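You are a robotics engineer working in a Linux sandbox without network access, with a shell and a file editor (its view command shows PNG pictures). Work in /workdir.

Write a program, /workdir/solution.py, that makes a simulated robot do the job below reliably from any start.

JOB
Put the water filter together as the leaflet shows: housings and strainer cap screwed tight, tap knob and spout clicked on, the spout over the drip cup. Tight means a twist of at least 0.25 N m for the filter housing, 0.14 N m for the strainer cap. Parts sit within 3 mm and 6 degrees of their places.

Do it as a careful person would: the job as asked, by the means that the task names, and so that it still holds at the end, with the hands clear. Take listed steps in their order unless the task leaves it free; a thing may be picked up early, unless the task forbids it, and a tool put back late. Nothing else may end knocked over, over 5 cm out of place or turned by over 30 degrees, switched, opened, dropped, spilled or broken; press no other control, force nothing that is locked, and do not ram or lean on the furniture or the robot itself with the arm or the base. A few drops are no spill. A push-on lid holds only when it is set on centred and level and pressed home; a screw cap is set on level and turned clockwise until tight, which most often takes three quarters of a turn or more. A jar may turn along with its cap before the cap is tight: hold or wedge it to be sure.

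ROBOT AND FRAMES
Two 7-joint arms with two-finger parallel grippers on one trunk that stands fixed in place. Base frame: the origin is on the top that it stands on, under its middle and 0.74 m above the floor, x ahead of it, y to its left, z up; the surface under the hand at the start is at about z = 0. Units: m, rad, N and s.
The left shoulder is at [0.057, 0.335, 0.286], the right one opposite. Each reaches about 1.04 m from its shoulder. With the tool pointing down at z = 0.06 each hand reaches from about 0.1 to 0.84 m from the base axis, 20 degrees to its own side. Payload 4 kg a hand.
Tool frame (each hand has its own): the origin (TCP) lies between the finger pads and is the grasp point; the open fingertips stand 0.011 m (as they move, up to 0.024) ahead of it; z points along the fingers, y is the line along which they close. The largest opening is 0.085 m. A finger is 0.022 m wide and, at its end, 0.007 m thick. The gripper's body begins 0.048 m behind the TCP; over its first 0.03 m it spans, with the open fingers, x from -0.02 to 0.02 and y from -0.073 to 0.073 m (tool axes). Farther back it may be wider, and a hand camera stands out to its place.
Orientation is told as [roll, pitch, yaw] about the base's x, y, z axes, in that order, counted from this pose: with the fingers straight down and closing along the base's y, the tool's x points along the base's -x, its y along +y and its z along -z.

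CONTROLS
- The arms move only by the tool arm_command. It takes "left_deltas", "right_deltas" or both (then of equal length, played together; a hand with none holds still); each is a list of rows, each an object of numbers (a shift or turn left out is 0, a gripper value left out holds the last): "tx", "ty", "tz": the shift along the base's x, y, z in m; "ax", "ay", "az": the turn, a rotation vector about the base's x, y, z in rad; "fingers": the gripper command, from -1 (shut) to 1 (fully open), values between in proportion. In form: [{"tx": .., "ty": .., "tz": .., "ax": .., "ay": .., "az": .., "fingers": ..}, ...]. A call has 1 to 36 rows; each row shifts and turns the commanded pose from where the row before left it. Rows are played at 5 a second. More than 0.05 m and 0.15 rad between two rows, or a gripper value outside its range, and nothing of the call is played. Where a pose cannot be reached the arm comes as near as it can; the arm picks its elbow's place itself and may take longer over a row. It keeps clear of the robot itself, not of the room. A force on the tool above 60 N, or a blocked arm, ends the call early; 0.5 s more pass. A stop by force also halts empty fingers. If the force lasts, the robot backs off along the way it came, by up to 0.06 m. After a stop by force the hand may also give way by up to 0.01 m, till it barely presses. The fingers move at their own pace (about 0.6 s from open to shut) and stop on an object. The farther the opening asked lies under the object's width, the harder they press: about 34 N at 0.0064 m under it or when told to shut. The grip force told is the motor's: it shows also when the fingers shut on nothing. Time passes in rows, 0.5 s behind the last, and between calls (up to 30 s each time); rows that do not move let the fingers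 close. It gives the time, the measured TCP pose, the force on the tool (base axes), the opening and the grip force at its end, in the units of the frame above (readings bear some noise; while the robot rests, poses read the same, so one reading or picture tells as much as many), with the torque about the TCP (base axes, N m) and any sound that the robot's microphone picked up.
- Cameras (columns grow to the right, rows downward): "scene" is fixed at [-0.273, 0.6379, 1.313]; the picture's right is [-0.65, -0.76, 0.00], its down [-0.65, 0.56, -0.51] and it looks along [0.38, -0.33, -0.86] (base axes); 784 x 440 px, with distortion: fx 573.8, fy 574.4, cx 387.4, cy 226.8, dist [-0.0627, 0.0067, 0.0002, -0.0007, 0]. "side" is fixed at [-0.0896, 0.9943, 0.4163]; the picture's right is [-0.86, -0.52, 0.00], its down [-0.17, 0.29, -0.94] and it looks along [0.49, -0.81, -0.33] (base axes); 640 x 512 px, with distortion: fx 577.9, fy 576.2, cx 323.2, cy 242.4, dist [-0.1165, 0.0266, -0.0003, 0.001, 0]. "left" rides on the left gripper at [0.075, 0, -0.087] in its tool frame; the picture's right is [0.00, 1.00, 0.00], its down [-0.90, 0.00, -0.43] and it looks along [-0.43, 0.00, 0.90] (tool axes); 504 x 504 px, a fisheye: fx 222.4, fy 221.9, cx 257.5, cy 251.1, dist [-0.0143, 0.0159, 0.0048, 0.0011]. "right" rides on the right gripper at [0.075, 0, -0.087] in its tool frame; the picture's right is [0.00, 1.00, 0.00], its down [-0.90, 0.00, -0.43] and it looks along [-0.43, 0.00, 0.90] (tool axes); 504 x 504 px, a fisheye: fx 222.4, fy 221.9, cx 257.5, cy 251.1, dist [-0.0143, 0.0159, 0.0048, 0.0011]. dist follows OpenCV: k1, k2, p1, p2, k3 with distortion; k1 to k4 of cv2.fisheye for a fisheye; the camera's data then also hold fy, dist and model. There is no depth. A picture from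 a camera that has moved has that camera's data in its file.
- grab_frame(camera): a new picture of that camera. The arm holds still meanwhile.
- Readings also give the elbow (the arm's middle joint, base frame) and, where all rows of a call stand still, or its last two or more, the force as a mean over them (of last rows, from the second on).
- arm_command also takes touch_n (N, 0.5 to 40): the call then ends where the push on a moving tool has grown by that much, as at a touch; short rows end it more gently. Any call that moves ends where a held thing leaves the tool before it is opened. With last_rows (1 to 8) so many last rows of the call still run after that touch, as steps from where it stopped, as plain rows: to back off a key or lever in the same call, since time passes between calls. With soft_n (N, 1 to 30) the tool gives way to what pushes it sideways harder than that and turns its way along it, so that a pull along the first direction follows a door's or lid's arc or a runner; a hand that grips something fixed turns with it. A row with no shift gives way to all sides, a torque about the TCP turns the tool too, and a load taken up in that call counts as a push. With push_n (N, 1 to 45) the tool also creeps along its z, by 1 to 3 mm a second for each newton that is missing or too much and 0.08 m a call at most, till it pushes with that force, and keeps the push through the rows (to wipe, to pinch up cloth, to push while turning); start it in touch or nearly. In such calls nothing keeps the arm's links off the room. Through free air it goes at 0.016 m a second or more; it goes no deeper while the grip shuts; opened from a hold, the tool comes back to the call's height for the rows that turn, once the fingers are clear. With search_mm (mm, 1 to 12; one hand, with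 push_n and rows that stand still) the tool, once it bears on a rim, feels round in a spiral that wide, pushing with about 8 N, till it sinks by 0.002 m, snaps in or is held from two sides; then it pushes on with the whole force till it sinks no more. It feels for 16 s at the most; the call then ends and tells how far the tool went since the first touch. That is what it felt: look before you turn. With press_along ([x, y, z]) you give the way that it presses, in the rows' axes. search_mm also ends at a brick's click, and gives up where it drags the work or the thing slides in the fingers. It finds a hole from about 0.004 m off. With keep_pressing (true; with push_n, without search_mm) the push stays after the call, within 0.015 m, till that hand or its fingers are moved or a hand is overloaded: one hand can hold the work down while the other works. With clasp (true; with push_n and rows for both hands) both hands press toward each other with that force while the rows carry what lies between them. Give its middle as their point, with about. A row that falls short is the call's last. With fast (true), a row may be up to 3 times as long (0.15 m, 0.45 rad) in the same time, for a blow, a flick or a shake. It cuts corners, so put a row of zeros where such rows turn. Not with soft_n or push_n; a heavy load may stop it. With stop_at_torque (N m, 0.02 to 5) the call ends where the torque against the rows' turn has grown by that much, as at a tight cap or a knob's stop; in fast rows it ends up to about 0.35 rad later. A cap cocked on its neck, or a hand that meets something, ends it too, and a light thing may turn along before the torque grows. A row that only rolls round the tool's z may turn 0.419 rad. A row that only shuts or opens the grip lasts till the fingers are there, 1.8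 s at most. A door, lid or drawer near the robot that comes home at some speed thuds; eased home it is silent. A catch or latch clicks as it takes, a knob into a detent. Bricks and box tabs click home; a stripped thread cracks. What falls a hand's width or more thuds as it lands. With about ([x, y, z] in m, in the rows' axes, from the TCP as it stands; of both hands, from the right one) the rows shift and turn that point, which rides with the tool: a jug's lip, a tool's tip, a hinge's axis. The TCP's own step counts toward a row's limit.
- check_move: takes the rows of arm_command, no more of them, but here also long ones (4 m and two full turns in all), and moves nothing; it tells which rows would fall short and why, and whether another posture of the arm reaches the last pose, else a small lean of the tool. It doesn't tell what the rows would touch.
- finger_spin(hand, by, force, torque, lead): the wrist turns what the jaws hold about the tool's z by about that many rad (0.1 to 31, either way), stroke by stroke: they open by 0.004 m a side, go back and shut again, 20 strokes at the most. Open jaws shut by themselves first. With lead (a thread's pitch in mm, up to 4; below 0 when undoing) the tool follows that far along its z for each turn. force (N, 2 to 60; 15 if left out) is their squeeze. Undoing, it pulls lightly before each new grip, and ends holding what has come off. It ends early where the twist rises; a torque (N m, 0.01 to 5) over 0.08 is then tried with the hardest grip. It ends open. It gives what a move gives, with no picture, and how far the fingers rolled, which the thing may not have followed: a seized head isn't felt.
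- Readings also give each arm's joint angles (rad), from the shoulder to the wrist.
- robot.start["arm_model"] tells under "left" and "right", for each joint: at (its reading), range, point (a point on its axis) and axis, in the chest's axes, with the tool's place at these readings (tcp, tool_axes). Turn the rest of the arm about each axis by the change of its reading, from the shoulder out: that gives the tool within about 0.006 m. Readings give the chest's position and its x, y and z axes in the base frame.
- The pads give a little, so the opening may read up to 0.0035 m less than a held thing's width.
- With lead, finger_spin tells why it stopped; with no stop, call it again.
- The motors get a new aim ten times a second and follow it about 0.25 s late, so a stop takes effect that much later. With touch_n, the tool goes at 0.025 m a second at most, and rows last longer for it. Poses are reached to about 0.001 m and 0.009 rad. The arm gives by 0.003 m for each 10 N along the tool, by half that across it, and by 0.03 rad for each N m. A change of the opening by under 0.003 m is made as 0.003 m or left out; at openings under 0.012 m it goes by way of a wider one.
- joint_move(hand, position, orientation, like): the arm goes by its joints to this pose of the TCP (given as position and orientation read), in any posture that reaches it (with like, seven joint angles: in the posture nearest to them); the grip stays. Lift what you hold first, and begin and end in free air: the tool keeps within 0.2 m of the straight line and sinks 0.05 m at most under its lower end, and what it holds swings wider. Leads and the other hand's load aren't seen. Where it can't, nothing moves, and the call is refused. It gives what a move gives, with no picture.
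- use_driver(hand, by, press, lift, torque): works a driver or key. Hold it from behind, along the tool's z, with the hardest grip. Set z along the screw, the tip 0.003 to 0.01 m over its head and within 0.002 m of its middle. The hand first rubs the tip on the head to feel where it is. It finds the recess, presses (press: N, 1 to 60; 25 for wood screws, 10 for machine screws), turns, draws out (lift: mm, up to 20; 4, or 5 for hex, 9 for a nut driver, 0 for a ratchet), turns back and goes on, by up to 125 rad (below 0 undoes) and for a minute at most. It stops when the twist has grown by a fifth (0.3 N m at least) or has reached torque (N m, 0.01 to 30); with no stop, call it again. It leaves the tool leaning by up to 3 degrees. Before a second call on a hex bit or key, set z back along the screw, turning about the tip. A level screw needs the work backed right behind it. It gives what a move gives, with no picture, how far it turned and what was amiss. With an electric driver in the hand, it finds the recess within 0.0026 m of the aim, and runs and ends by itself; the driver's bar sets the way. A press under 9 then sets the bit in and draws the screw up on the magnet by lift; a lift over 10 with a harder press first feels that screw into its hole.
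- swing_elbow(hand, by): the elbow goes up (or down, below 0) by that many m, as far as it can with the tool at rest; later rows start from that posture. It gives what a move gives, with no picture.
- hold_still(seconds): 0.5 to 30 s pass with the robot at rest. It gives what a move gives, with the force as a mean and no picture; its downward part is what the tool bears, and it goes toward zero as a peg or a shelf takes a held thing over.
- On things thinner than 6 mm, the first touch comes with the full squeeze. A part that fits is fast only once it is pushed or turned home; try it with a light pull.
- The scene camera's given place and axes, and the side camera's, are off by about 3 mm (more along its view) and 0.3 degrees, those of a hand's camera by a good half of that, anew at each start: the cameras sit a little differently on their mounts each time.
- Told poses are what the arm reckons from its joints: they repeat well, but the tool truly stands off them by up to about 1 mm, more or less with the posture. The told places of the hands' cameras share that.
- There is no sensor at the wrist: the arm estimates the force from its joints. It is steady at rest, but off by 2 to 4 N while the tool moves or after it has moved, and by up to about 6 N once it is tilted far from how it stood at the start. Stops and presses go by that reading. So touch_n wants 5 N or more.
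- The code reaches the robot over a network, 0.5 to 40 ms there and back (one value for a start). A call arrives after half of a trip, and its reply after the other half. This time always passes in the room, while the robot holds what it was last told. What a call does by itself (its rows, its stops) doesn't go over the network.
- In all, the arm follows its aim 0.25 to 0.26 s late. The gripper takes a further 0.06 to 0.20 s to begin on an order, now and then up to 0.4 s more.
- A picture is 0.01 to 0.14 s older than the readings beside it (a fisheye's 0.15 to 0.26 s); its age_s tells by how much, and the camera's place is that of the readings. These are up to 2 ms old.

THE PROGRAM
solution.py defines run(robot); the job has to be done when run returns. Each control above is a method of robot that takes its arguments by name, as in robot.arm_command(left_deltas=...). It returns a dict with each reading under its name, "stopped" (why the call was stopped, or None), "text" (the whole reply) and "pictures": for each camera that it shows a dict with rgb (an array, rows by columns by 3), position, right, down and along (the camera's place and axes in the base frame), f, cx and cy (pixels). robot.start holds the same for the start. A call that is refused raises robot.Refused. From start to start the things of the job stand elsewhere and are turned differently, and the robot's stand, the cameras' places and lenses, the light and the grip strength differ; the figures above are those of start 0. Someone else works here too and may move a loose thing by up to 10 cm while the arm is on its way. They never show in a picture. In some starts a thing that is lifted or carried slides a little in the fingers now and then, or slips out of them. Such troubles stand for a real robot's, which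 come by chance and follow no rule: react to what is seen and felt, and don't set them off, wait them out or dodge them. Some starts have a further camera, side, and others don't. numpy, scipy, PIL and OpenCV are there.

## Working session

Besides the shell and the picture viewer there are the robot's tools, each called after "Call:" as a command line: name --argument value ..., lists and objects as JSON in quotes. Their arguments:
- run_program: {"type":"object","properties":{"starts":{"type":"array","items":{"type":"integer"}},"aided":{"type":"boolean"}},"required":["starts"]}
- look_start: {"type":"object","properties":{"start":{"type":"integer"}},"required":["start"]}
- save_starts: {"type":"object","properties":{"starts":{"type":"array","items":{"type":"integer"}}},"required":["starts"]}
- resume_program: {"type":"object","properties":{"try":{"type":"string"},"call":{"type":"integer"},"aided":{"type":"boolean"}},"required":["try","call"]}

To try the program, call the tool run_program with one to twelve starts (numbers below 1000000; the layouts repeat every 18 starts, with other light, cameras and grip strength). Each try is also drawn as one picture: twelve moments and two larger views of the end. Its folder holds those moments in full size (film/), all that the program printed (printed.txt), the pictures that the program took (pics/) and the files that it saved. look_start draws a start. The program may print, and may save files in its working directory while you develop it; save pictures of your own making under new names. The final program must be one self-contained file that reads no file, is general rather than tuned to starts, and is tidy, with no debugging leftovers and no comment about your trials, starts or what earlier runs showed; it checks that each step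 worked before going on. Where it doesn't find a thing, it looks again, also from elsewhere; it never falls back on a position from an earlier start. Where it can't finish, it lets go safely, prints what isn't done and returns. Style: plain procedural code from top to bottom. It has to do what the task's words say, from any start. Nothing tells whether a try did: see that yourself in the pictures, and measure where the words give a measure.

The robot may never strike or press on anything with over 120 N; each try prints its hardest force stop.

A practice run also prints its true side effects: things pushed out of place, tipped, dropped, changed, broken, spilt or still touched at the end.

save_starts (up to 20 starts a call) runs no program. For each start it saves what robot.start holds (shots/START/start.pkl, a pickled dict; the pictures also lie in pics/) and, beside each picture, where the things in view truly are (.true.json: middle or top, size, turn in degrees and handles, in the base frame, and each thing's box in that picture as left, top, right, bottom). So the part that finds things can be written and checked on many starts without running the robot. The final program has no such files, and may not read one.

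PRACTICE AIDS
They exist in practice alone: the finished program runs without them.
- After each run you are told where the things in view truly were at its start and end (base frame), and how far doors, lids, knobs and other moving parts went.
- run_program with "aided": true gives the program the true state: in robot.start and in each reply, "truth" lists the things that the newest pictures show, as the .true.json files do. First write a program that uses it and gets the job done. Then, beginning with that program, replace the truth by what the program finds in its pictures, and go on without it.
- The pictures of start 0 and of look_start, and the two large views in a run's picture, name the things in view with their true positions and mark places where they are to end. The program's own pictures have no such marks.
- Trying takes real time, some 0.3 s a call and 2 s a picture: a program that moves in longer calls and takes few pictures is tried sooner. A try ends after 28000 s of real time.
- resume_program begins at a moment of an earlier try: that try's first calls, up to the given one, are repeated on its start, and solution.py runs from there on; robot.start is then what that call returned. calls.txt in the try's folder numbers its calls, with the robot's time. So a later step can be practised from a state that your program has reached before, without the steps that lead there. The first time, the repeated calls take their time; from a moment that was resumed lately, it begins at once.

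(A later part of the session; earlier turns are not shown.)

```bash
cd /workdir; cat src/c_vision.py src/d_find.py
```

```text
# ---------------------------------------------------------------- pictures

def eye(view):
    """The camera's pose, corrected for how it sits on its mount."""
    return view['told'] @ W['mount'][view['hand']]


def project(view, points):
    T = eye(view)
    x, y, z = np.moveaxis((points - T[:3, 3]) @ T[:3, :3], -1, 0)
    off = np.hypot(x, y) + 1e-9
    angle = np.minimum(np.arctan2(off, z), 1.5)
    scale = angle * np.polyval(view['lens'], angle ** 2) / off
    return np.stack([x * scale, y * scale], -1) * view['focus'] + view['middle']


def make_view(picture, hand, readings):
    """A picture with its camera's data, and with a fourth layer that is 0 where it shows the robot."""
    axes = Rotation.from_matrix(np.c_[picture['right'], picture['down'], picture['along']]).as_matrix()
    view = dict(hand=hand, told=pose(picture['position'], axes), lens=np.r_[picture['dist'][::-1], 1],
                focus=np.array([picture['f'], picture['fy']]), middle=np.array([picture['cx'], picture['cy']]) - .5)
    clear = np.zeros(picture['rgb'].shape[:2], np.uint8)
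    cv2.circle(clear, view['middle'].astype(int), int(.475 * len(clear)), 1, -1)
    around = unit(np.array([d for d in itertools.product((-1, 0, 1), repeat=3) if any(d)]))
    for arm in HANDS:
        width = max(readings[arm + '_gripper_width'], 0)
        balls = np.vstack([finger_balls(width), hand_balls(width)])
        balls = balls[balls[:, 2] > (-.09 if arm == hand else -1)]
        for centre, radius in zip(*robot_balls(arm, np.array(readings[arm + '_joint angles']), balls)):
            blot(clear, view, centre + (radius + .001) * around)
    for T, half in TRUNK:
        for z in np.linspace(-1, 1, 12):
            section = around * np.r_[half[[0, -2]], 0] + (0, 0, z * half[-1])
            blot(clear, view, carry(T, np.vstack([section, section + (0, 0, half[-1] / 6 * (z < 1))])))
    view['image'] = np.dstack([picture['rgb'], 255 * cv2.erode(clear, np.ones((3, 3)))])
    return view


def blot(mask, view, points):
    """Clears the part of the mask that a small convex body covers."""
    T = eye(view)
    if (unit(points - T[:3, 3]) @ T[:3, 2]).max() > .3:
        cv2.fillConvexPoly(mask, cv2.convexHull(project(view, points).round().astype(np.int32)), 0)


def pixels(view, where):
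    """The colours at these places in a picture, kept above 0, and how far they are clear of the robot."""
    values = cv2.remap(view['image'], where[..., 0], where[..., 1], cv2.INTER_LINEAR).astype(np.float32)
    return values[..., :3] + 10, values[..., 3] / 255


def sample(view, points):
    return pixels(view, project(view, points).astype(np.float32))


def guise(kind, T, camera):
    """The outline that suits this view: on a map, from the side, or with the strainer's hoops too close to tell apart."""
    sight, lying = camera - T[:3, 3], abs(T[2, 2]) < .75
    name = 'side' if lying or (kind == 'spout' and T[2, 3] > .1 and unit(sight)[2] < .8) else 'outline'
    if kind == 'strainer':
        spacing = np.linalg.norm(np.cross(sight, T[:3, 2])) / (sight @ sight)
        name = 'mapped' if sight[2] > 9 and not lying else 'blurred' if spacing < 2 or sight @ sight > .35 ** 2 else name
    return KINDS[kind].get(name, KINDS[kind]['outline'])


def silhouette(kind, T, camera):
    """The edges of a thing as seen from there: their places, outward directions and colours."""
    rows = reframe(guise(kind, T, camera), T)
    back = unit(camera - rows[:, :3])
    facing = (rows[:, 6:9] * back).sum(1)
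    shown = (rows[:, 15] > 0) | ((facing > 0) != ((rows[:, 9:12] * back).sum(1) > 0))
    out = np.cross(rows[:, 3:6], back) * np.where((facing > 0) | (rows[:, 15] > 0), 1, -1)[:, None]
    shown &= np.linalg.norm(out, axis=1) > .3
    out = unit(out[shown])
    return rows[shown, :3] + out * rows[shown, 15:], out, rows[shown, 12:15]


def fall(thing, change, colour):
    """How much a change in the picture looks like leaving this colour.

    On chrome, and on a housing, which may be darker than a sunlit table, any change counts a little.
    """
    amount = (change * colour).sum(-1)
    return np.maximum(amount, 2 * np.abs(change[..., 2])) if thing['kind'] in ('spout', 'housing') else amount


def unhidden(points, camera, solids):
    line_of_sight = points[:, None] + np.geomspace(.006, .3, 22)[:, None] * unit(camera - points)[:, None]
    return (gap(line_of_sight, solids, .002) > .001).all(1)


def edges(thing, view, reach, others):
    """Looks across the thing's outline, reach pixels each way, for the edge in the picture.

    Gives for each point in plain sight its place, its outward direction, the size of a pixel there,
    how many pixels farther out the edge lies and how clear that edge is.
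    """
    camera = eye(view)[:3, 3]
    points, out, colour = silhouette(thing['kind'], thing['pose'], camera)
    distance = np.linalg.norm(camera - points, axis=1)
    own = [(thing['pose'] @ T, half) for T, half in KINDS[thing['kind']].get('opaque', ())]
    keep = unhidden(points, camera, others) & unhidden(points + .022 * unit(camera - points), camera, own) & (distance < .7)
    if not keep.any():
        return np.zeros((0, 3)), np.zeros((0, 3)), *np.zeros((3, 0))
    points, out, colour, pixel = points[keep], out[keep], colour[keep], np.maximum(distance[keep], .14) / view['focus'][0]
    steps = np.arange(-reach - 2, reach + 2.1, .5)
    across, clear = sample(view, points[:, None] + steps[:, None] * (out * pixel[:, None])[:, None])
    drop = fall(thing, np.log(across[:, :-6] / across[:, 6:]), colour[:, None])
    change = across[:, 1:-5] - across[:, 5:-1] + across[:, 2:-4] - across[:, 4:-2]
    steps = steps[3:-3]
    level = (across[:, 1:-7] + across[:, 7:-1]) / 2
    before, top, after = [fall(thing, part / level, colour[:, None]) for part in (change[:, :-2], change[:, 1:-1], change[:, 2:])]
    merit = (top >= np.maximum(before, after)) * np.minimum(top, 1.6) * (1 - .4 * (steps[1:-1] / reach) ** 2)
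    i, at = np.arange(len(points)), merit.argmax(1)
    offset = steps[at + 1] + .25 * np.clip((after - before) / np.maximum(2 * top - before - after, 1e-6), -1, 1)[i, at]
    clarity = np.clip(drop[i, at + 1], 0, 1) * (merit[i, at] > 0) * clear[i, at + 1] * clear[i, at + 7]
    keep = clear[:, len(steps) // 2 - 1:len(steps) // 2 + 8].min(1) > .99
    return points[keep], out[keep], pixel[keep], offset[keep], clarity[keep]


def normal_equations(thing, view, reach, others, centre):
    """Least-squares terms for a shift of the thing and a turn about the centre.

    Wild points count little, and so does an offset that all edges share, since blur can cause that.
    """
    points, out, pixel, offset, clarity = edges(thing, view, reach, others)
    J = np.hstack([out, np.cross(points - centre, out)]) / pixel[:, None]
    weight = clarity ** 2 / (1 + (offset / (.35 * reach)) ** 2)
    weighted = J.T * weight - np.outer(weight @ J, weight) / (weight.sum() + 10)
    return weighted @ J, weighted @ offset


def fit(thing, views, spread, others=(), reaches=(5, 4, 3, 2, 2), frame=None):
    """Moves the thing onto its outline in the pictures, and gives how well it then matches (0 to 1).

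    spread tells how far it may be off: shifts along and turns about the axes of frame.
    """
    frame = pose(thing['pose'][:3, 3]) if frame is None else frame
    centre, axes = frame[:3, 3], np.kron(np.eye(2), frame[:3, :3])
    stiffness = axes @ np.diag(1 / np.square(spread)) @ axes.T
    moved = np.zeros(6)
    for reach in reaches:
        terms = [normal_equations(thing, view, reach, others, centre) for view in views]
        step = np.linalg.solve(stiffness + sum(t[0] for t in terms), sum(t[1] for t in terms) - stiffness @ moved)
        thing['pose'] = pose(centre + step[:3], turn(step[3:])) @ shifted(thing['pose'], -centre)
        centre, moved = centre + step[:3], moved + step
    return match(thing, views, others)


def match(thing, views, others=()):
    """The share of the thing's outline that the pictures bear out; what is hardly seen gets little."""
    found = seen = 0
    for view in views:
        _, _, pixel, offset, clarity = edges(thing, view, 2, others)
        weight = np.minimum(1, .0015 / pixel) ** 2
        found += (weight * clarity * np.exp(-(offset / 1.8) ** 2)).sum()
        seen += weight.sum()
    return found / (seen + 6)


def in_sight(thing, view, others):
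    """The share of the thing's outline that this picture could show."""
    return len(edges(thing, view, 2, others)[0]) / (len(silhouette(thing['kind'], thing['pose'], eye(view)[:3, 3])[0]) + 1)


def right_way_round(thing, views, others):
    """Above 0 if the pictures show the part's hollow end, which is dark in its middle, at the end where it should be."""
    spec, T, total = KINDS[thing['kind']], thing['pose'], 0
    mouth, hole, least = spec['mouth']
    radii = np.array([.4 * hole, .6 * hole + .4 * spec['radius']])
    for view, end in itertools.product(views, (1, -1)):
        face = carry(T, radii[:, None, None] * (spin(Z, circle(12)) @ X) + end * spec['half'] * Z)
        camera = eye(view)[:3, 3]
        colours, clear = sample(view, face)
        shown = (clear.min(0) > .99) & unhidden(face[1], camera, others)
        if end * T[:3, 2] @ unit(camera - face[0, 0]) > (.7 if thing['kind'] == 'housing' else .35) and shown.sum() > 6:
            inner, outer = np.median(colours[:, shown, 2], axis=1)
            total += end * mouth * np.clip(np.log(outer / inner) / least - 1, -1, 1)
    return total


def calibrate(thing, spread, views, others):
    """Finds how the hand cameras sit on their mounts, from views of one thing from many sides."""
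    stiffness = np.diag(1 / np.square(np.r_[spread, np.tile((.001, .001, .002, .002, .002, .002), 2)]))
    moved = np.zeros(18)
    for hand, at in zip(HANDS, (6, 12)):
        moved[at:at + 6] = np.r_[W['mount'][hand][:3, 3], turn_between(np.eye(3), W['mount'][hand][:3, :3])]
    for reach in (4, 3, 2, 2, 2):
        A, b = stiffness.copy(), -stiffness @ moved
        centre = thing['pose'][:3, 3]
        for view in views:
            H, g = normal_equations(thing, view, reach, others, centre)
            R, lever = eye(view)[:3, :3], centre - eye(view)[:3, 3]
            J, at = np.eye(6, 18), 6 + 6 * HANDS.index(view['hand'])
            J[:, at:at + 6] = -np.block([[R, np.cross(R.T, lever).T], [np.zeros((3, 3)), R]])
            A, b = A + J.T @ H @ J, b + J.T @ g
        step = np.linalg.solve(A, b)
        moved += step
        thing['pose'] = pose(centre + step[:3], turn(step[3:6]) @ thing['pose'][:3, :3])
        for hand in {view['hand'] for view in views}:
            at = 6 + 6 * HANDS.index(hand)
            W['mount'][hand] = pose(moved[at:at + 3], turn(moved[at + 3:at + 6]))


# ---------------------------------------------------------------- finding things

# How far a thing may be off, along and about x, y and z, as it stands, lies or leans on something.
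STANDING, LYING, ASKEW = (.02, .02, .0002, .0005, .0005, .3), (.02, .02, .001, .015, .015, .3), (.02, .02, .005, .15, .15, .3)


def top_view(scan, height, cell):
    """The scanned area as seen from straight above, sharp for what lies at this height."""
    key = round(height / .006), cell
    if key not in scan['maps']:
        low, high = scan['area']
        cells = np.ceil((high - low) / cell / 6).astype(int)
        x, y = np.meshgrid(*[low[i] + (np.arange(cells[i]) * 6 + 2.5) * cell for i in (0, 1)], indexing='ij')
        points = np.stack([x, y, np.full_like(x, key[0] * .006)], -1)
        size = tuple(6 * cells[::-1])
        total, weights = 0, 1e-9
        for view in scan['views']:
            camera = eye(view)[:3, 3]
            sight = points[:, :, None] + np.linspace(.04, .7, 8)[:, None] * (camera - points)[:, :, None]
            weight = (gap(sight, scan['screens'], .002) > 0).all(-1) * unit(camera - points)[..., 2] ** 5
            where = cv2.resize(project(view, points).astype(np.float32), size)
            flat, clear = pixels(view, where)
            weight = cv2.resize(weight.astype(np.float32), size) * clear * cv2.blur(clear, (9, 9)) ** 4
            if weight.max() > 0:
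                usual = np.median(flat[::4, ::4][weight[::4, ::4] >= .2 * weight[::4, ::4].max()], 0)
                total, weights = total + np.log(flat / usual) * weight[..., None], weights + weight[..., None]
        scan['maps'][key] = cv2.GaussianBlur(total / weights, (0, 0), .6)
    return scan['maps'][key]


def ridges(flat):
    """How much each place stands out as a thin streak, as a chrome tube does on any ground."""
    disc = cv2.getStructuringElement(cv2.MORPH_ELLIPSE, (7, 7))
    return np.minimum(np.maximum(*[cv2.morphologyEx(flat @ np.float32(colour), cv2.MORPH_TOPHAT, disc) for colour in (PALE, (2, -4, 2))]), .5)


def candidates(kind, stances, scan, cell, count, taken=()):
    """The most likely poses of a thing in the scanned area; stances are its poses at x = y = 0."""
    shape = np.array(top_view(scan, 0, cell).shape[:2])
    best, which, levels = np.full(shape, -9, np.float32), np.zeros(shape, int), {}
    border = int(.36 / cell)
    places = np.dstack([*(scan['area'][0][:, None, None] + cell * np.indices(shape)), np.zeros(shape)])
    unknown = gap(places + .013 * Z, solids_of(W['things'], SEARCH_ORDER) + TRUNK, .01) > .006
    for n, stance in enumerate(stances):
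        points, out, colours = silhouette(kind, stance, np.array([.001, .002, 50]))
        chosen = np.linspace(0, len(points) - 1, min(len(points), 60)).astype(int)
        total = np.zeros(shape, np.float32)
        for point, way, colour in zip(points[chosen], out[chosen], colours[chosen]):
            key = round(point[2] / .006), tuple(colour)
            if key not in levels:
                flat = top_view(scan, point[2], cell)
                level = ridges(flat) * unknown if kind == 'spout' else flat @ colour.astype(np.float32)
                levels[key] = np.pad(level, border, 'edge')
            (a, b), (c, d) = [border + np.round(point[:2] / cell + by * way[:2]).astype(int) for by in (-.8, 1.6)]
            drop = levels[key][a:a + shape[0], b:b + shape[1]] - levels[key][c:c + shape[0], d:d + shape[1]]
            total += np.clip(drop, -.3, .8, out=drop)
        total /= len(chosen) + 1
        which[total > best] = n
        best = np.maximum(best, total)
    best[gap(places + stances[0][:3, 3] + .003 * Z, taken, .006) < .005] = -9
    found = []
    for _ in range(count):
        i, j = np.unravel_index(best.argmax(), shape)
        if best[i, j] > .08:
            found.append(shifted(stances[which[i, j]], places[i, j]))
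        cv2.circle(best, (int(j), int(i)), 8, -9, -1)
    return found
def make_scan(views, low, high):
    return dict(views=views, area=np.array([low, high], float), maps={}, screens=solids_of(W['things'], ['leaflet']))


def things_of(kind):
    return [thing for thing in W['things'] if thing['kind'] == kind]


def covers(thing, p, margin=0.):
    """Whether a point lies over the base or a tray."""
    half = KINDS[thing['kind']]['solids'][0][1]
    return (np.abs((p - thing['pose'][:3, 3]) @ thing['pose'][:3, :2]) < half[:2] + margin).all()


def floor_under(p):
    return max([0] + [height for kind, height in (('tray', .004), ('base', DECK)) for t in things_of(kind) if covers(t, p)])


def find_large(kind, scan, yaws, count=1):
    found = []
    for T in candidates(kind, pose(R=spin(Z, yaws)), scan, .005, count + 3):
        thing = dict(kind=kind, pose=T)
        thing['match'] = fit(thing, scan['views'], STANDING, scan['screens'], (8, 6, 5, 4, 3, 2))
        found.append(thing)
    kept = []
    for thing in sorted(found, key=lambda t: -t['match']):
        if thing['match'] > .25 and all(np.linalg.norm(thing['pose'][:3, 3] - t['pose'][:3, 3]) > .2 for t in kept):
            kept.append(thing)
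    return kept[:count]


def find_table(scan):
    """The table's two corners: on each side, the first long straight edge on the way out from the robot."""
    flat = top_view(scan, 0, .005)
    grid = [scan['area'][0, axis] + .005 * np.arange(flat.shape[axis]) for axis in (0, 1)]
    inner = np.array([(-.03, -.5), (.62, .38)])
    corners = np.zeros((2, 2))
    for axis, other, share in ((0, 1, 65), (1, 0, 35)):
        band = np.moveaxis(flat, axis, 0)[:, (grid[other] > inner[0, other]) & (grid[other] < inner[1, other])]
        step, where = np.percentile(np.abs(band[2:] - band[:-2]).sum(-1), share, axis=1), grid[axis][1:-1]
        for side, beyond in enumerate((inner[0, axis] - where, where - inner[1, axis])):
            strength = step * (beyond > 0)
            corners[side, axis] = where[np.argmin(np.where(strength > .4 * strength.max(), beyond, 9))]
    return corners


def stances_of(kind):
    """The ways a part can rest on a level surface at height 0, in groups that are searched together."""
    spec, yaws = KINDS[kind], spin(Z, circle(64))
    if kind == 'ring':
        return [pose((0, 0, .0105))[None], pose((0, 0, .0025))[None]]
    if kind == 'spout':
        return [pose(R=yaws @ spin(Y, -.035)), pose((0, 0, .011), np.vstack([yaws @ spin(X, way * 1.62) for way in (1, -1)]))]
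    return [pose((0, 0, spec['half']))[None], pose((0, 0, spec['radius']), yaws[:32:2] @ spin(Y, np.pi / 2))]


def leaning_spouts():
    """The ways the spout can hang from the base with its bend on the table."""
    R = np.vstack([spin(Z, circle(40)) @ spin(X, way * 1.87) @ spin(Z, roll) for way in (1, -1) for roll in (-.45, 0, .45)])
    return raised(pose(R=R), .006 - (GOOSENECK @ R[:, 2].T).min(0))


def views_near(views, p):
    """The nearest few pictures in which the robot does not hide this place."""
    def remoteness(view):
        return np.linalg.norm(eye(view)[:3, 3] - p) + 1 - sample(view, p[None, None])[1][0, 0]
    return sorted(views, key=remoteness)[:5]


def core(thing):
    """Points well inside the thing."""
    if thing['kind'] == 'ring':
        return carry(thing['pose'], spin(Z, circle(12)) @ X * .025)
    return np.vstack([carry(T, np.outer(np.linspace(-.8, .8, 5) * half[-1], Z)) for T, half in solids_of([thing])])


def middle(thing):
    return core(thing).mean(0)


def bottom(kind, T):
    """The height of a part's lowest point at this pose."""
    return min(S[2, 3] - abs(S[2, 2]) * half[1] - np.hypot(*S[2, :2]) * half[0] for S, half in solids_of([dict(kind=kind, pose=T)]))


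def settle(thing, views, others, reaches=(4, 3, 2, 2)):
    """Fits a resting part to the pictures, trying also the ways of resting that look much like this one."""
    kind, T = thing['kind'], thing['pose']
    if kind != 'spout' and abs(T[2, 2]) < .5 and not thing.get('askew'):
        T = pose(T[:3, 3], turn(np.cross(T[:3, 2], unit(T[:3, 2] * (1, 1, 0)))) @ T[:3, :3])
    options = [dict(thing, pose=T)] + [dict(thing, pose=T @ FLIP)] * (kind == 'housing')
    if kind == 'strainer':
        options += [dict(kind=kind, pose=shifted(stance, (*T[:2, 3], floor_under(T[:3, 3]))), askew=False)
                    for group in stances_of(kind) for stance in group[::2]]
    for option in options:
        spread = ASKEW if option.get('askew') else STANDING if abs(option['pose'][2, 2]) > .9 else LYING
        if len(views) == 1:
            spread = np.minimum(spread, (1, 1, .001, .03, .03, 1))
        option['match'] = fit(option, views, spread, others, reaches, pose(middle(option)))
    best = max(options, key=lambda option: option['match'])
    if kind == 'housing':
        # Its two ends differ little, so what earlier pictures showed still counts for half.
        lead = thing.get('lead', 0) / 2 + options[0]['match'] - options[1]['match'] + .15 * right_way_round(options[0], views, others)
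        best = dict(options[int(lead < 0)], lead=min(abs(lead), .2))
    elif 'mouth' in KINDS[kind] and right_way_round(best, views, others) < 0:
        best['pose'] = best['pose'] @ FLIP
        best['match'] = match(best, views, others)
    thing.update(best)


def try_askew(thing, views, others):
    """Lets the part leave its level rest, if the pictures clearly show it leaning on something or raised."""
    if thing['kind'] == 'spout' and thing['pose'][2, 2] > .9:
        return
    free = dict(thing, askew=True)
    for reaches in ((7, 5, 4), (4, 3, 2, 2)):
        settle(free, views, others, reaches)
    tilt = np.arccos(min(1, abs(free['pose'][:3, 2] @ thing['pose'][:3, 2])))
    differs = thing['kind'] == 'spout' or tilt > .09 or abs(middle(free) - middle(thing))[2] > .004
    sunk = min(map(floor_under, core(free))) - bottom(free['kind'], free['pose'])
    free['match'] -= .04
    if free['match'] > thing['match'] and differs and sunk < (.006 if thing['kind'] == 'spout' and tilt > .09 else .002):
        thing.update(free)


def screens(without=None):
    """What can hide a thing from a camera."""
    return solids_of([thing for thing in W['things'] if thing is not without and thing['kind'] not in ('tray', 'rails')])


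def stands_at(thing, seat):
    """Whether a part stands on this seat, however it is turned."""
    T = np.linalg.inv(W['base']['pose'] @ seat) @ thing['pose']
    return np.hypot(*T[:2, 3]) < .005 and abs(T[2, 3]) < .013 and abs(T[2, 2]) > .93


def light_in_neck(views):
    """For each picture that looks into the neck, how light it is there beside the deck: an empty neck is dark."""
    ring, others = spin(Z, circle(8)) @ X, solids_of(W['things'], ['cap', 'housing', 'spout', 'leaflet'])
    points = carry(W['base']['pose'], np.array([(*NECK, .06) + .003 * ring, (*NECK, DECK) + .026 * ring]))
    shares = []
    for view in views:
        camera = eye(view)[:3, 3]
        colours, clear = sample(view, points)
        if unit(camera - points[0, 0])[2] > .8 and clear[0].min() > .99 and unhidden(points[0], camera, others).all():
            shares.append(np.median(colours[0, :, 1]) / np.median(colours[1, :, 1]))
    return shares


def within(thing, area):
    points = core(thing)
    return (np.abs(points[:, :2] - area.mean(0)) < np.ptp(area, axis=0) / 2).all() and points[:, 2].min() > 0


def has_room(thing):
    """Whether a part would be on its seat there, or clear of all that is known."""
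    seated = any(stands_at(thing, seat) for kind, _, seat in STEPS if kind == thing['kind'])
    return ((seated or gap(core(thing), screens() + TRUNK).min() > .001)
            and all(apart(thing['pose'], known['pose']) > .015 for known in things_of(thing['kind'])))


def doubts(thing):
    """How often a part of this kind was thought to be here and did not turn out to be."""
    return sum(gone['kind'] == thing['kind'] and apart(gone['pose'], thing['pose']) < .012 for gone in W['gone'])


def guesses_for(kind, scan, count):
    """Poses in which a part may be found, in rounds: on the table, on the base and, for the spout, between the two."""
    solids = screens() + TRUNK
    for floor in (.002, DECK):
        poses = [T for stances in stances_of(kind) for T in candidates(kind, raised(stances, floor), scan, .0025, count, solids)]
        poses = [raised(T, floor_under(T[:3, 3]) - floor) for T in poses if abs(floor_under(T[:3, 3]) - floor) < .01]
        poses = [T for T in poses if kind != 'ring' or T[2, 3] < floor + .006 or any(covers(t, T[:3, 3]) for t in things_of('tray'))]
        if floor == DECK:
            poses += [W['base']['pose'] @ seat for name, _, seat in STEPS if name == kind]
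        if floor == DECK and kind == 'ring':
            poses += [T for name, _, seat in STEPS if name == kind for T in W['base']['pose'] @ seat @ HANGING]
        if floor < DECK and kind == 'spout':
            poses += [tray['pose'] @ pose(R=spin(Z, yaw)) @ SPOUT_ON_TRAY for tray in things_of('tray') for yaw in (0, np.pi)]
        yield poses
    if kind == 'spout':
        yield candidates(kind, leaning_spouts(), scan, .0025, count, solids)


def find_parts(kind, scan, count, share):
    """Adds up to so many parts of one kind to the known things, if their match is this share of a sure one."""
    found = []
    for poses in guesses_for(kind, scan, 3 * count + 7) if count else ():
        fitted, others = [dict(kind=kind, pose=T) for T in poses], screens() + TRUNK
        for thing in fitted:
            settle(thing, views_near(scan['views'], middle(thing)), others)
        for rank, thing in enumerate(sorted(fitted, key=lambda t: -t['match'])):
            if rank < count + 2 or (kind == 'spout' and abs(thing['pose'][2, 2]) < .9):
                try_askew(thing, views_near(scan['views'], middle(thing)), others)
            thing['match'] -= .15 * max(0, doubts(thing) - (thing['match'] > KINDS[kind]['sure']))
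        for thing in sorted(fitted, key=lambda t: -t['match']):
            likely = thing['match'] > share * KINDS[kind]['sure'] and within(thing, scan['area'])
            if len(found) < count and likely and has_room(thing):
                found.append(thing)
                W['things'].append(thing)
        if len(found) == count:
            return found
    if kind == 'strainer' and count and min(light_in_neck(scan['views']), default=0) > .6:
        found = [dict(kind=kind, pose=W['base']['pose'] @ seat) for name, _, seat in STEPS if name == kind]
        W['things'] += found
    return found
```

```bash
cd /workdir; cat src/e_move.py src/g_plan.py
```

```text
# ---------------------------------------------------------------- moving

PARK = np.array([0, -.25, 0, 1, 0, 1.9, 0])
# Hands and loads travel at this height or above, well clear of any loose part.
HIGH = .15
# The last look at a part is taken from this far back along the fingers.
NEAR = .05


def call(control, **arguments):
    """Works one of the robot's controls, keeps its readings and tells whether it ran to its end."""
    W['now'] = getattr(W['robot'], control)(**arguments)
    W['clicked'] |= any(sound in str(W['now'].get('heard')) for sound in ('snap', 'click'))
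    return not W['now']['stopped']


def other(hand):
    return HANDS[hand == 'left']


def joints(hand):
    return np.array(W['now'][hand + '_joint angles'])


def width(hand):
    return W['now'][hand + '_gripper_width']


def tool(hand):
    R = Rotation.from_euler('xyz', W['now'][hand + '_orientation']).as_matrix()
    return pose(W['now'][hand + '_position'], R @ DOWN)


def play(hand, rows, **options):
    return all(call('arm_command', **{hand + '_deltas': rows[i:i + 36]}, **options) for i in range(0, len(rows), 36))


def fingers(opening):
    return [{'fingers': float(np.clip(2 * opening / OPEN - 1, -1, 1))}]


def rows_of(shift, twist, step):
    count = max(1, int(np.ceil(np.linalg.norm(shift) / step)), int(np.ceil(np.linalg.norm(twist) / .141)))
    return [dict(zip(('tx', 'ty', 'tz', 'ax', 'ay', 'az'), (np.r_[shift, twist] / count).tolist()))] * count


def line(hand, T, step=.03, told=None, **options):
    """Goes straight to the pose; told is the pose last commanded, for when a load has bent the arm away from it."""
    here = tool(hand) if told is None else told
    return play(hand, rows_of(T[:3, 3] - here[:3, 3], turn_between(here[:3, :3], T[:3, :3]), step), **options)


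def feel(hand, T, step=.005, force=7, near=.002):
    """Goes straight toward the pose until something is touched, and gives how far it stays short."""
    left = apart(tool(hand), T)
    for _ in range(4):
        arrived = line(hand, T, step, touch_n=force)
        before, left = left, apart(tool(hand), T)
        if arrived or left < near or before - left < .001:
            break
    return left


def arm_solids(hand, q):
    T, elbow = forward(hand, q)
    wrist = backed(T, WRIST)[:3, 3]
    return [rod(W['arm'][hand]['shoulder'], elbow, .065), rod(elbow, wrist, .06), rod(wrist, backed(T, -.025)[:3, 3], .1)]


def walls():
    """The walls to the right of the table and ahead of it."""
    (_, right), (front, _) = W['table']
    return [box((0, right - .505, 0), (2, .5, 2)), box((front + .512, 0, 0), (.5, 2, 2))]


def room(without=None):
    """All that stands still: the trunk, the things, the walls, the table and whatever may lie beyond its left edge."""
    things = [thing for thing in W['things'] if thing is not without]
    arches = [(thing['pose'] @ ARCH[0], ARCH[1]) for thing in things if thing['kind'] == 'spout' and thing['pose'][2, 2] > .9]
    return (TRUNK + solids_of(things) + arches + walls()
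            + [box((0, 0, -.5), (2, 2, .5)), box((0, W['table'][1, 1] + .53, 0), (2, .5, .1))])


def clearance(hand, q, balls, solids):
    centres, radii = robot_balls(hand, q, balls)
    return gap(centres, solids, .085) - radii


def load(hand):
    return next((thing for thing in W['things'] if 'held' in thing and hand == W['hand']), None)


def load_balls(hand):
    """Balls, in the tool frame, that cover the part in this hand."""
    held = [dict(load(hand), pose=load(hand)['held'])] if load(hand) else []
    return [np.c_[carry(T, np.outer(np.linspace(-1, 1, 6) * max(half[1] - half[0] / 2, 0), Z)), [half[0]] * 6]
            for T, half in solids_of(held)]


def effort_of(hand, way):
    """How long a way through these joint angles takes; a load is better not carried higher than need be."""
    return (np.abs(np.diff(way, axis=0)).max(1) + .3).sum() + (6 * forward(hand, way)[0][:, 2, 3].max() if load(hand) else 0)


def route(hand, goal):
    """The quickest clear way to these joint angles, as a list of joint angles, or None."""
    start, shoulder = joints(hand), W['arm'][hand]['shoulder']
    balls = np.vstack([finger_balls(max(width(hand), 0)), hand_balls(max(width(hand), 0)), *load_balls(hand)])
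    tallest = .115 if things_of('leaflet') else .28
    solids = room(load(hand)) + arm_solids(other(hand), joints(other(hand))) + [box((0, 0, 0), (2, 2, tallest))]
    ends = np.array([start, goal])
    end_poses, end_room = forward(hand, ends)[0], clearance(hand, ends, balls, solids).min(1)
    stops = []
    for q, T in zip(ends, end_poses):
        out = (backed(T, WRIST)[:3, 3] - shoulder) * (1, 1, 0)
        lifts = [up * Z + pull * (.42 * unit(out) - out) for up, pull in ((.07, 0), (.16, 0), (.12, .6), (.26, 1))]
        above, slack = inverse(hand, shifted(np.array([T] * len(lifts)), np.array(lifts)))
        above[:, 6] = q[6]
        stops.append([None, *above[slack > .03]])
    hubs = [None] + [np.r_[pan, lean, 0, bend, 0, np.pi - lean - bend, (start[6] + goal[6]) / 2]
                     for pan in (start[0], (start[0] + goal[0]) / 2, goal[0], 0) for lean, bend in ((.2, 1.8), (.2, 1.5), (-.1, 1.5))]
    ways = [[q for q in (start, a, hub, b, goal) if q is not None] for a, hub, b in itertools.product(stops[0], hubs, stops[1])]
    known, best, least = {}, None, .012
    for way in sorted(ways, key=lambda way: effort_of(hand, np.array(way))):
        lack = 0
        for a, b in zip(way, way[1:]):
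            key = a.tobytes(), b.tobytes()
            if key not in known and lack < least:
                q = np.linspace(a, b, 4 + int(np.abs(b - a)[:6].max() / .04 + abs(b - a)[6] / .15))
                wanted = (end_room - .3 * np.abs(end_room) + .2 * apart(forward(hand, q)[0][:, None], end_poses)).min(1)
                known[key] = (np.minimum(wanted, .02) - clearance(hand, q, balls, solids).min(1)).max()
            lack = max(lack, known.get(key, 0))
        if lack <= 0:
            return way[1:]
        if lack < least:
            best, least = way[1:], lack
    return best


def swing(hand, goal):
    """Goes by the joints, in pieces so short that the tool neither sinks nor strays on them."""
    for pieces in range(1, 8):
        q = np.linspace(joints(hand), goal, 8 * pieces + 1)
        path = forward(hand, q)[0]
        parts = np.array([path[i:i + 9, :3, 3] for i in range(0, 8 * pieces, 8)])
        if ((parts[:, ::8, 2].min(1) - parts[:, :, 2].min(1)).max() < .03
                and np.linalg.norm(parts[:, 4] - parts[:, ::8].mean(1), axis=1).max() < .12):
            break
    return all(call('joint_move', hand=hand, position=T[:3, 3].tolist(), like=like.tolist(),
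                    orientation=Rotation.from_matrix(T[:3, :3] @ DOWN).as_euler('xyz').tolist())
               for T, like in zip(path[8::8], q[8::8]))


def travel_by_joints(hand, goal):
    if np.abs(goal - joints(hand)).max() < .08 and apart(forward(hand, goal)[0], tool(hand)) < .002:
        return True
    for _ in range(2):
        way = route(hand, goal)
        try:
            return way is not None and all(swing(hand, q) for q in way)
        except W['robot'].Refused:
            # A load close to the robot's body has to be drawn clear of it first.
            if tool(hand)[0, 3] > .3 or not line(hand, shifted(tool(hand), (.06, 0, .04))):
                break
    return False


def park(hand):
    return np.abs(joints(hand) - PARK).max() < .2 or travel_by_joints(hand, PARK)


def make_way(hand):
    """Parks the other arm, and this one before it if it is in the way of that."""
    return park(other(hand)) or (park(hand) and park(other(hand)))


def travel(hand, T):
    """Brings the tool to a pose high over the table, with the other arm out of the way."""
    goal, slack = inverse(hand, T)
    return slack > 0 and make_way(hand) and travel_by_joints(hand, goal)


def look(hand):
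    call('hold_still', seconds=.5)
    return make_view(W['robot'].grab_frame(camera=hand)['pictures'][hand], hand, W['now'])


# ---------------------------------------------------------------- choosing grips

def grips_of(kind):
    """The ways to hold a part: tool poses in its frame, the width between the pads, and how poor each hold is."""
    spec, grips = KINDS[kind], []
    if kind == 'ring':
        for side, roll, pitch, depth in itertools.product((1, -1), np.arange(-3, 4) * .14, (0, .14, -.14), (.003, .0018)):
            T = backed(pose((0, side * .0238, 0), spin(X, roll) @ spin(Y, pitch) @ DOWN), tip(.006) - depth)
            grips.append((T, .007, 2 * abs(roll) + 4 * abs(pitch) + 1.2 * (depth < .002)))
    else:
        balls = np.vstack([finger_balls(spec['opening']), hand_balls(spec['opening'])])
        tilts = np.radians([0] + [way * tilt for tilt in (10, 20, 30, 38, 46, 55, 72, 90) for way in (1, -1)])
        depths = (-.004, .001, .006) if spec['opening'] < .04 else (.005, .011)
        places = [(low, high, across, z) for low, high, across in spec['holds'] for z in np.arange(high - .003, low + .007, -.005)]
        for (low, high, across, place), tilt, depth in itertools.product(places, tilts, depths):
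            for yaw in [0] if kind != 'spout' else circle(2 if across < .015 else 4):
                T = backed(pose(place * Z, spin(Z, yaw) @ spin(Y, tilt) @ DOWN), tip(across) - depth)
                x, _, z = carry(np.linalg.inv(T), np.outer(np.arange(low + .0005, high, .001), Z)).T
                contact = .001 * ((np.abs(x) < .0105) & (z < tip(across) - .0005)).sum()
                if contact > .006 and (gap(carry(T, balls[:, :3]), spec['solids']) > balls[:, 3]).all():
                    grips.append((T, across, 2 * max(0, 1 - contact / .018) + .5 * (kind == 'spout') * (yaw < 3 or across > .015)))
        if kind in ('housing', 'cap', 'knob', 'cup'):
            grips += [(FLIP @ T, across, poor) for T, across, poor in grips if -.9 < T[2, 2] < -.1]
    return [np.array(column) for column in zip(*grips)]


def unfitness(kind, grips):
    """How badly each grip serves for fitting the part.

    What clicks on needs a straight push, and a long part that the camera sees end on may swing unnoticed.
    """
    if kind in CLICKS:
        return 7 * (1 + grips[:, 2, 2])
    sight = np.arccos(np.abs(unit(carry(grips, [CAMERA])[:, 0])[:, 2]))
    return 8 * np.maximum(0, 1 - sight / .42) * (KINDS[kind]['half'] > .04)


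def turns_of(kind, count=36):
    """The turns that leave a part looking the same."""
    turns = pose(R=spin(Z, circle(1 if kind == 'spout' else count)))
    return np.vstack([turns, FLIP @ turns]) if 'either_way' in KINDS[kind] else turns


def over(T):
    """The pose at the height of travel from which the tool comes to T: down first, then along its fingers."""
    near = backed(T, NEAR)
    return raised(near, np.maximum(0, HIGH - backed(near, -.024)[..., 2, 3]))


def lift_of(kind, T):
    """How far a part at this pose is raised to come to the height of travel."""
    return max(.04, HIGH - bottom(kind, T))


def rate(hand, thing, tools, lift, opening=None, margin=1.):
    """How awkward it is to grip or let go of the part with the tool at each of these poses; inf where it cannot be done.

    margin scales the room that is asked for: plans get all of it, so that they survive small corrections.
    """
    spec, flat = KINDS[thing['kind']], tools.reshape(-1, 4, 4)
    shut = opening or (.006 if thing['kind'] == 'ring' else spec['holds'][0][2])
    opening = opening or spec['opening']
    pads = np.vstack([finger_balls(opening), finger_balls(shut)[:4], finger_balls(shut)[13:17]])
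    balls = np.vstack([pads, hand_balls(opening)])
    solids = room(thing) + arm_solids(other(hand), PARK)
    index = np.flatnonzero(flat[:, 2, 2] < -.5)
    T = flat[index]
    path = np.array([T, backed(T, .02), backed(T, NEAR), over(T), raised(T, .3 * lift), raised(T, lift)])
    q, slack = inverse(hand, path)
    good = (slack.min(0) > .04 * margin) & (np.abs(q - q[0])[..., 4:].max((0, 2)) < 1)
    tight = np.ones((2, len(T)))
    for step in q:
        room_left = clearance(hand, step[good], balls, solids)
        tight[:, good] = np.minimum(tight[:, good], [room_left[:, :len(pads)].min(1), room_left[:, len(pads):].min(1)])
        good &= (tight[0] > .0015 * margin - .0012 * (thing['kind'] == 'ring')) & (tight[1] > .004 * margin)
    cost = .8 * np.arccos(np.clip(-T[:, 2, 2], -1, 1)) + .06 * np.abs(q[0, :, 6])
    for weight, amount, enough in ((1.2, tight[0], .006), (1.5, tight[1], .02), (1, slack.min(0), .3), (.7, np.abs(q[..., 5]).min(0), .45)):
        cost += weight * np.maximum(0, 1 - amount / enough)
    for failed_hand, failed in W['failed']:
        cost += 2 * ((failed_hand == hand) & (apart(T, failed) < .03) & ((T[:, :3, :3] * failed[:3, :3]).sum((1, 2)) > 2.8))
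    costs = np.full(len(flat), np.inf)
    costs[index[good]] = cost[good]
    return costs.reshape(tools.shape[:-2])


def rate_site(hand, thing, T, grips, margin=1.):
    """For each grip, the cost and the tool's pose at the best turn of the part, when it is at T."""
    tools = (T @ turns_of(thing['kind']))[None] @ grips[:, None]
    costs = rate(hand, thing, tools, lift_of(thing['kind'], T), margin=margin)
    return costs.min(1), tools[np.arange(len(grips)), costs.argmin(1)]


def on_base(seat):
    """A pose on the base, which is taken to stand level."""
    T = W['base']['pose']
    return pose((T @ seat)[:3, 3], spin(Z, np.arctan2(T[1, 0], T[0, 0])) @ seat[:3, :3])


def free_spots(thing, lying, count):
    """Poses in which a part can be put down on its way: on the bare table, or for an upright spout loosely in its socket."""
    spec = KINDS[thing['kind']]
    if thing['kind'] == 'spout' and not lying:
        spots = [on_base(pose((*SPOUT_SOCKET, .0375), spin(Z, yaw))) for yaw in circle(12)]
        others = solids_of([t for t in W['things'] if t is not thing and t is not W['base']])
        return [T for T in spots if gap(core(dict(thing, pose=T)), others).min() > .02]
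    x, y = np.meshgrid(np.arange(.12, W['table'][1, 0] - .1, .02), np.arange(W['table'][0, 1] + .15, W['table'][1, 1] - .07, .02))
    places = np.stack([x, y, np.full_like(x, .005)], -1).reshape(-1, 3)
    solids = TRUNK + solids_of([t for t in W['things'] if t is not thing])
    reach = np.abs([np.linalg.norm((places - W['arm'][hand]['shoulder'])[:, :2], axis=1) - .46 for hand in HANDS])
    merit = gap(places, solids, .08) - (.2 * np.maximum(0, reach - .18) + .02 * reach).sum(0)
    stances = [pose(spec['half'] * Z)] if not lying else pose(spec['radius'] * Z, spin(Z, circle(6)) @ spin(Y, np.pi / 2))
    if thing['kind'] == 'spout':
        stances = stances_of('spout')[1][::8] @ pose((.02, 0, -.07))
    spots = []
    for _ in range(count):
        place = places[merit.argmax()] * (1, 1, 0)
        merit[np.linalg.norm(places - place, axis=1) < .1] = -9
        spots += [shifted(stance, place) for stance in stances]
    return [T for T in spots if gap(core(dict(thing, pose=T)) * (1, 1, 0) + .005 * Z, solids).min() > spec['radius'] + .02]


def can_shift(thing, way, solids):
    """Whether a part can go this way from where it rests without running into anything."""
    room_left = gap(core(thing) + np.linspace(0, 1, 9)[:, None, None] * way, solids).min(1)
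    return room_left.min() > min(room_left[0], KINDS[thing['kind']]['radius']) - .004


def plan_move(thing, goal):
    """The cost, hand, tool pose and width for picking a part up, and the spot to put it down on first, if it needs one."""
    kind = thing['kind']
    grips, widths, poor = grips_of(kind)
    poor = np.array([poor + .25 * (hand != W['hand']) for hand in HANDS])

    def rated(T):
        return [np.array(column) for column in zip(*[rate_site(hand, thing, T, grips) for hand in HANDS])]

    picks, tools = rated(thing['pose'])
    if not np.isfinite(picks.min()) or not can_shift(thing, .12 * Z, screens(thing)):
        return None
    ends = rated(raised(goal, LET_GO.get(kind, 0)))[0] + unfitness(kind, grips)
    spots, first = [None], np.zeros(ends.shape, int)
    for lying in (False, True)[:1 + (kind != 'ring')]:
        if (poor + picks + ends).min() < 3.5 + 2.5 * lying:
            break
        for spot in free_spots(thing, lying, 3 if lying else 5):
            there = rated(spot)[0]
            by_spot = there + (poor + there + ends).min() + .5
            first[by_spot < ends], ends = len(spots), np.minimum(ends, by_spot)
            spots.append(spot)
    cost = poor + picks + ends
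    best = np.unravel_index(cost.argmin(), cost.shape)
    return (cost[best], HANDS[best[0]], tools[best], widths[best[1]], spots[first[best]]) if np.isfinite(cost[best]) else None


def nudges(thing):
    """The ways to push or roll a part: where the fingertips start, their stroke, how far the part goes, and whether it rolls."""
    spec, T = KINDS[thing['kind']], thing['pose']
    centre, radius, axis = T[:3, 3], spec['radius'], unit(T[:3, 2] * (1, 1, 0))
    ways, behind, low = spin(Z, circle(12)) @ X, radius, bottom(thing['kind'], T) + min(.006, spec['half'])
    if thing['kind'] == 'spout':
        centre = centre + .037 * T[:3, 2]
    elif abs(T[2, 2]) < .7:
        ways, behind = (axis, -axis), spec['half']
        for way, count in itertools.product(np.outer((.7, -.7), radius * np.cross(Z, axis)), (1, 2)):
            yield centre + (radius + .003) * Z - (count - 1) * way, 2 * count * way, count * way, True
    for way, length in itertools.product(ways, (.02, .04)):
        yield np.r_[centre[:2], low] - (behind + .015) * way, (length + .006) * way, length * way, False


def plan_nudge(thing):
    """The hand, its pose, its stroke and whether that rolls the part, to bring it to where fingers fit around it; or None."""
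    leans = [np.eye(3)] + [turn(lean * axis) for lean in (.3, .55, .8) for axis in spin(Z, circle(12)) @ X]
    tips = backed(pose(R=np.vstack([lean @ spin(Z, circle(24)) @ DOWN for lean in leans])), tip(0))
    tips = raised(tips, -carry(tips, finger_balls(0)[:, :3])[..., 2].min(1))
    grips, options = grips_of(thing['kind'])[0], []
    for start, stroke, way, rolling in nudges(thing):
        moved, tools = dict(thing, pose=shifted(thing['pose'], way)), shifted(tips, start)
        if within(moved, W['table']) and can_shift(thing, way, room(thing)):
            gripping = min(rate_site(hand, thing, moved['pose'], grips)[0].min() for hand in HANDS)
            for hand in HANDS:
                # A copy is rated at the start, so that the part itself counts as being in the way there.
                cost = np.max([rate(hand, part, shifted(tools, share * stroke), .04, .001)
                               for part, share in ((dict(thing), 0), (thing, .5), (thing, 1))], 0)
                cost += min(gripping, 9) - 20 * gap(core(moved), screens(thing) + TRUNK + walls()).min()
                options.append((cost.min(), hand, tools[cost.argmin()], stroke, rolling))
    cost, *plan = min(options, key=lambda option: option[0], default=[np.inf])
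    return plan if np.isfinite(cost) else None


def plan_twist(thing, grip, opening, strokes, across):
    """The hand, first tool pose and length of stroke for turning clockwise over a part on the base, or None.

    The hand leans only where it cannot reach upright. Its fingers should open along across, unless that is zero.
    """
    for leans in ([0], [.2, -.2], [.4, -.4]):
        options = []
        for hand, lean in itertools.product(HANDS, leans):
            tools = thing['pose'] @ pose(R=spin(Z, -circle(72))) @ raised(grip @ pose(R=spin(Y, lean)), .009 * abs(lean))
            cost = rate(hand, thing, tools, .04, opening) + 10 * np.abs(tools[:, :3, 0] @ across)
            for stroke in strokes:
                worst = np.max([np.roll(cost, -i) for i in range(stroke // 5 + 1)], 0)
                options.append((worst.min() + 200 / stroke + .5 * (hand != W['hand']), hand, tools[worst.argmin()], np.radians(stroke)))
        cost, *plan = min(options, key=lambda option: option[0])
        if np.isfinite(cost):
            return plan
    return None
```

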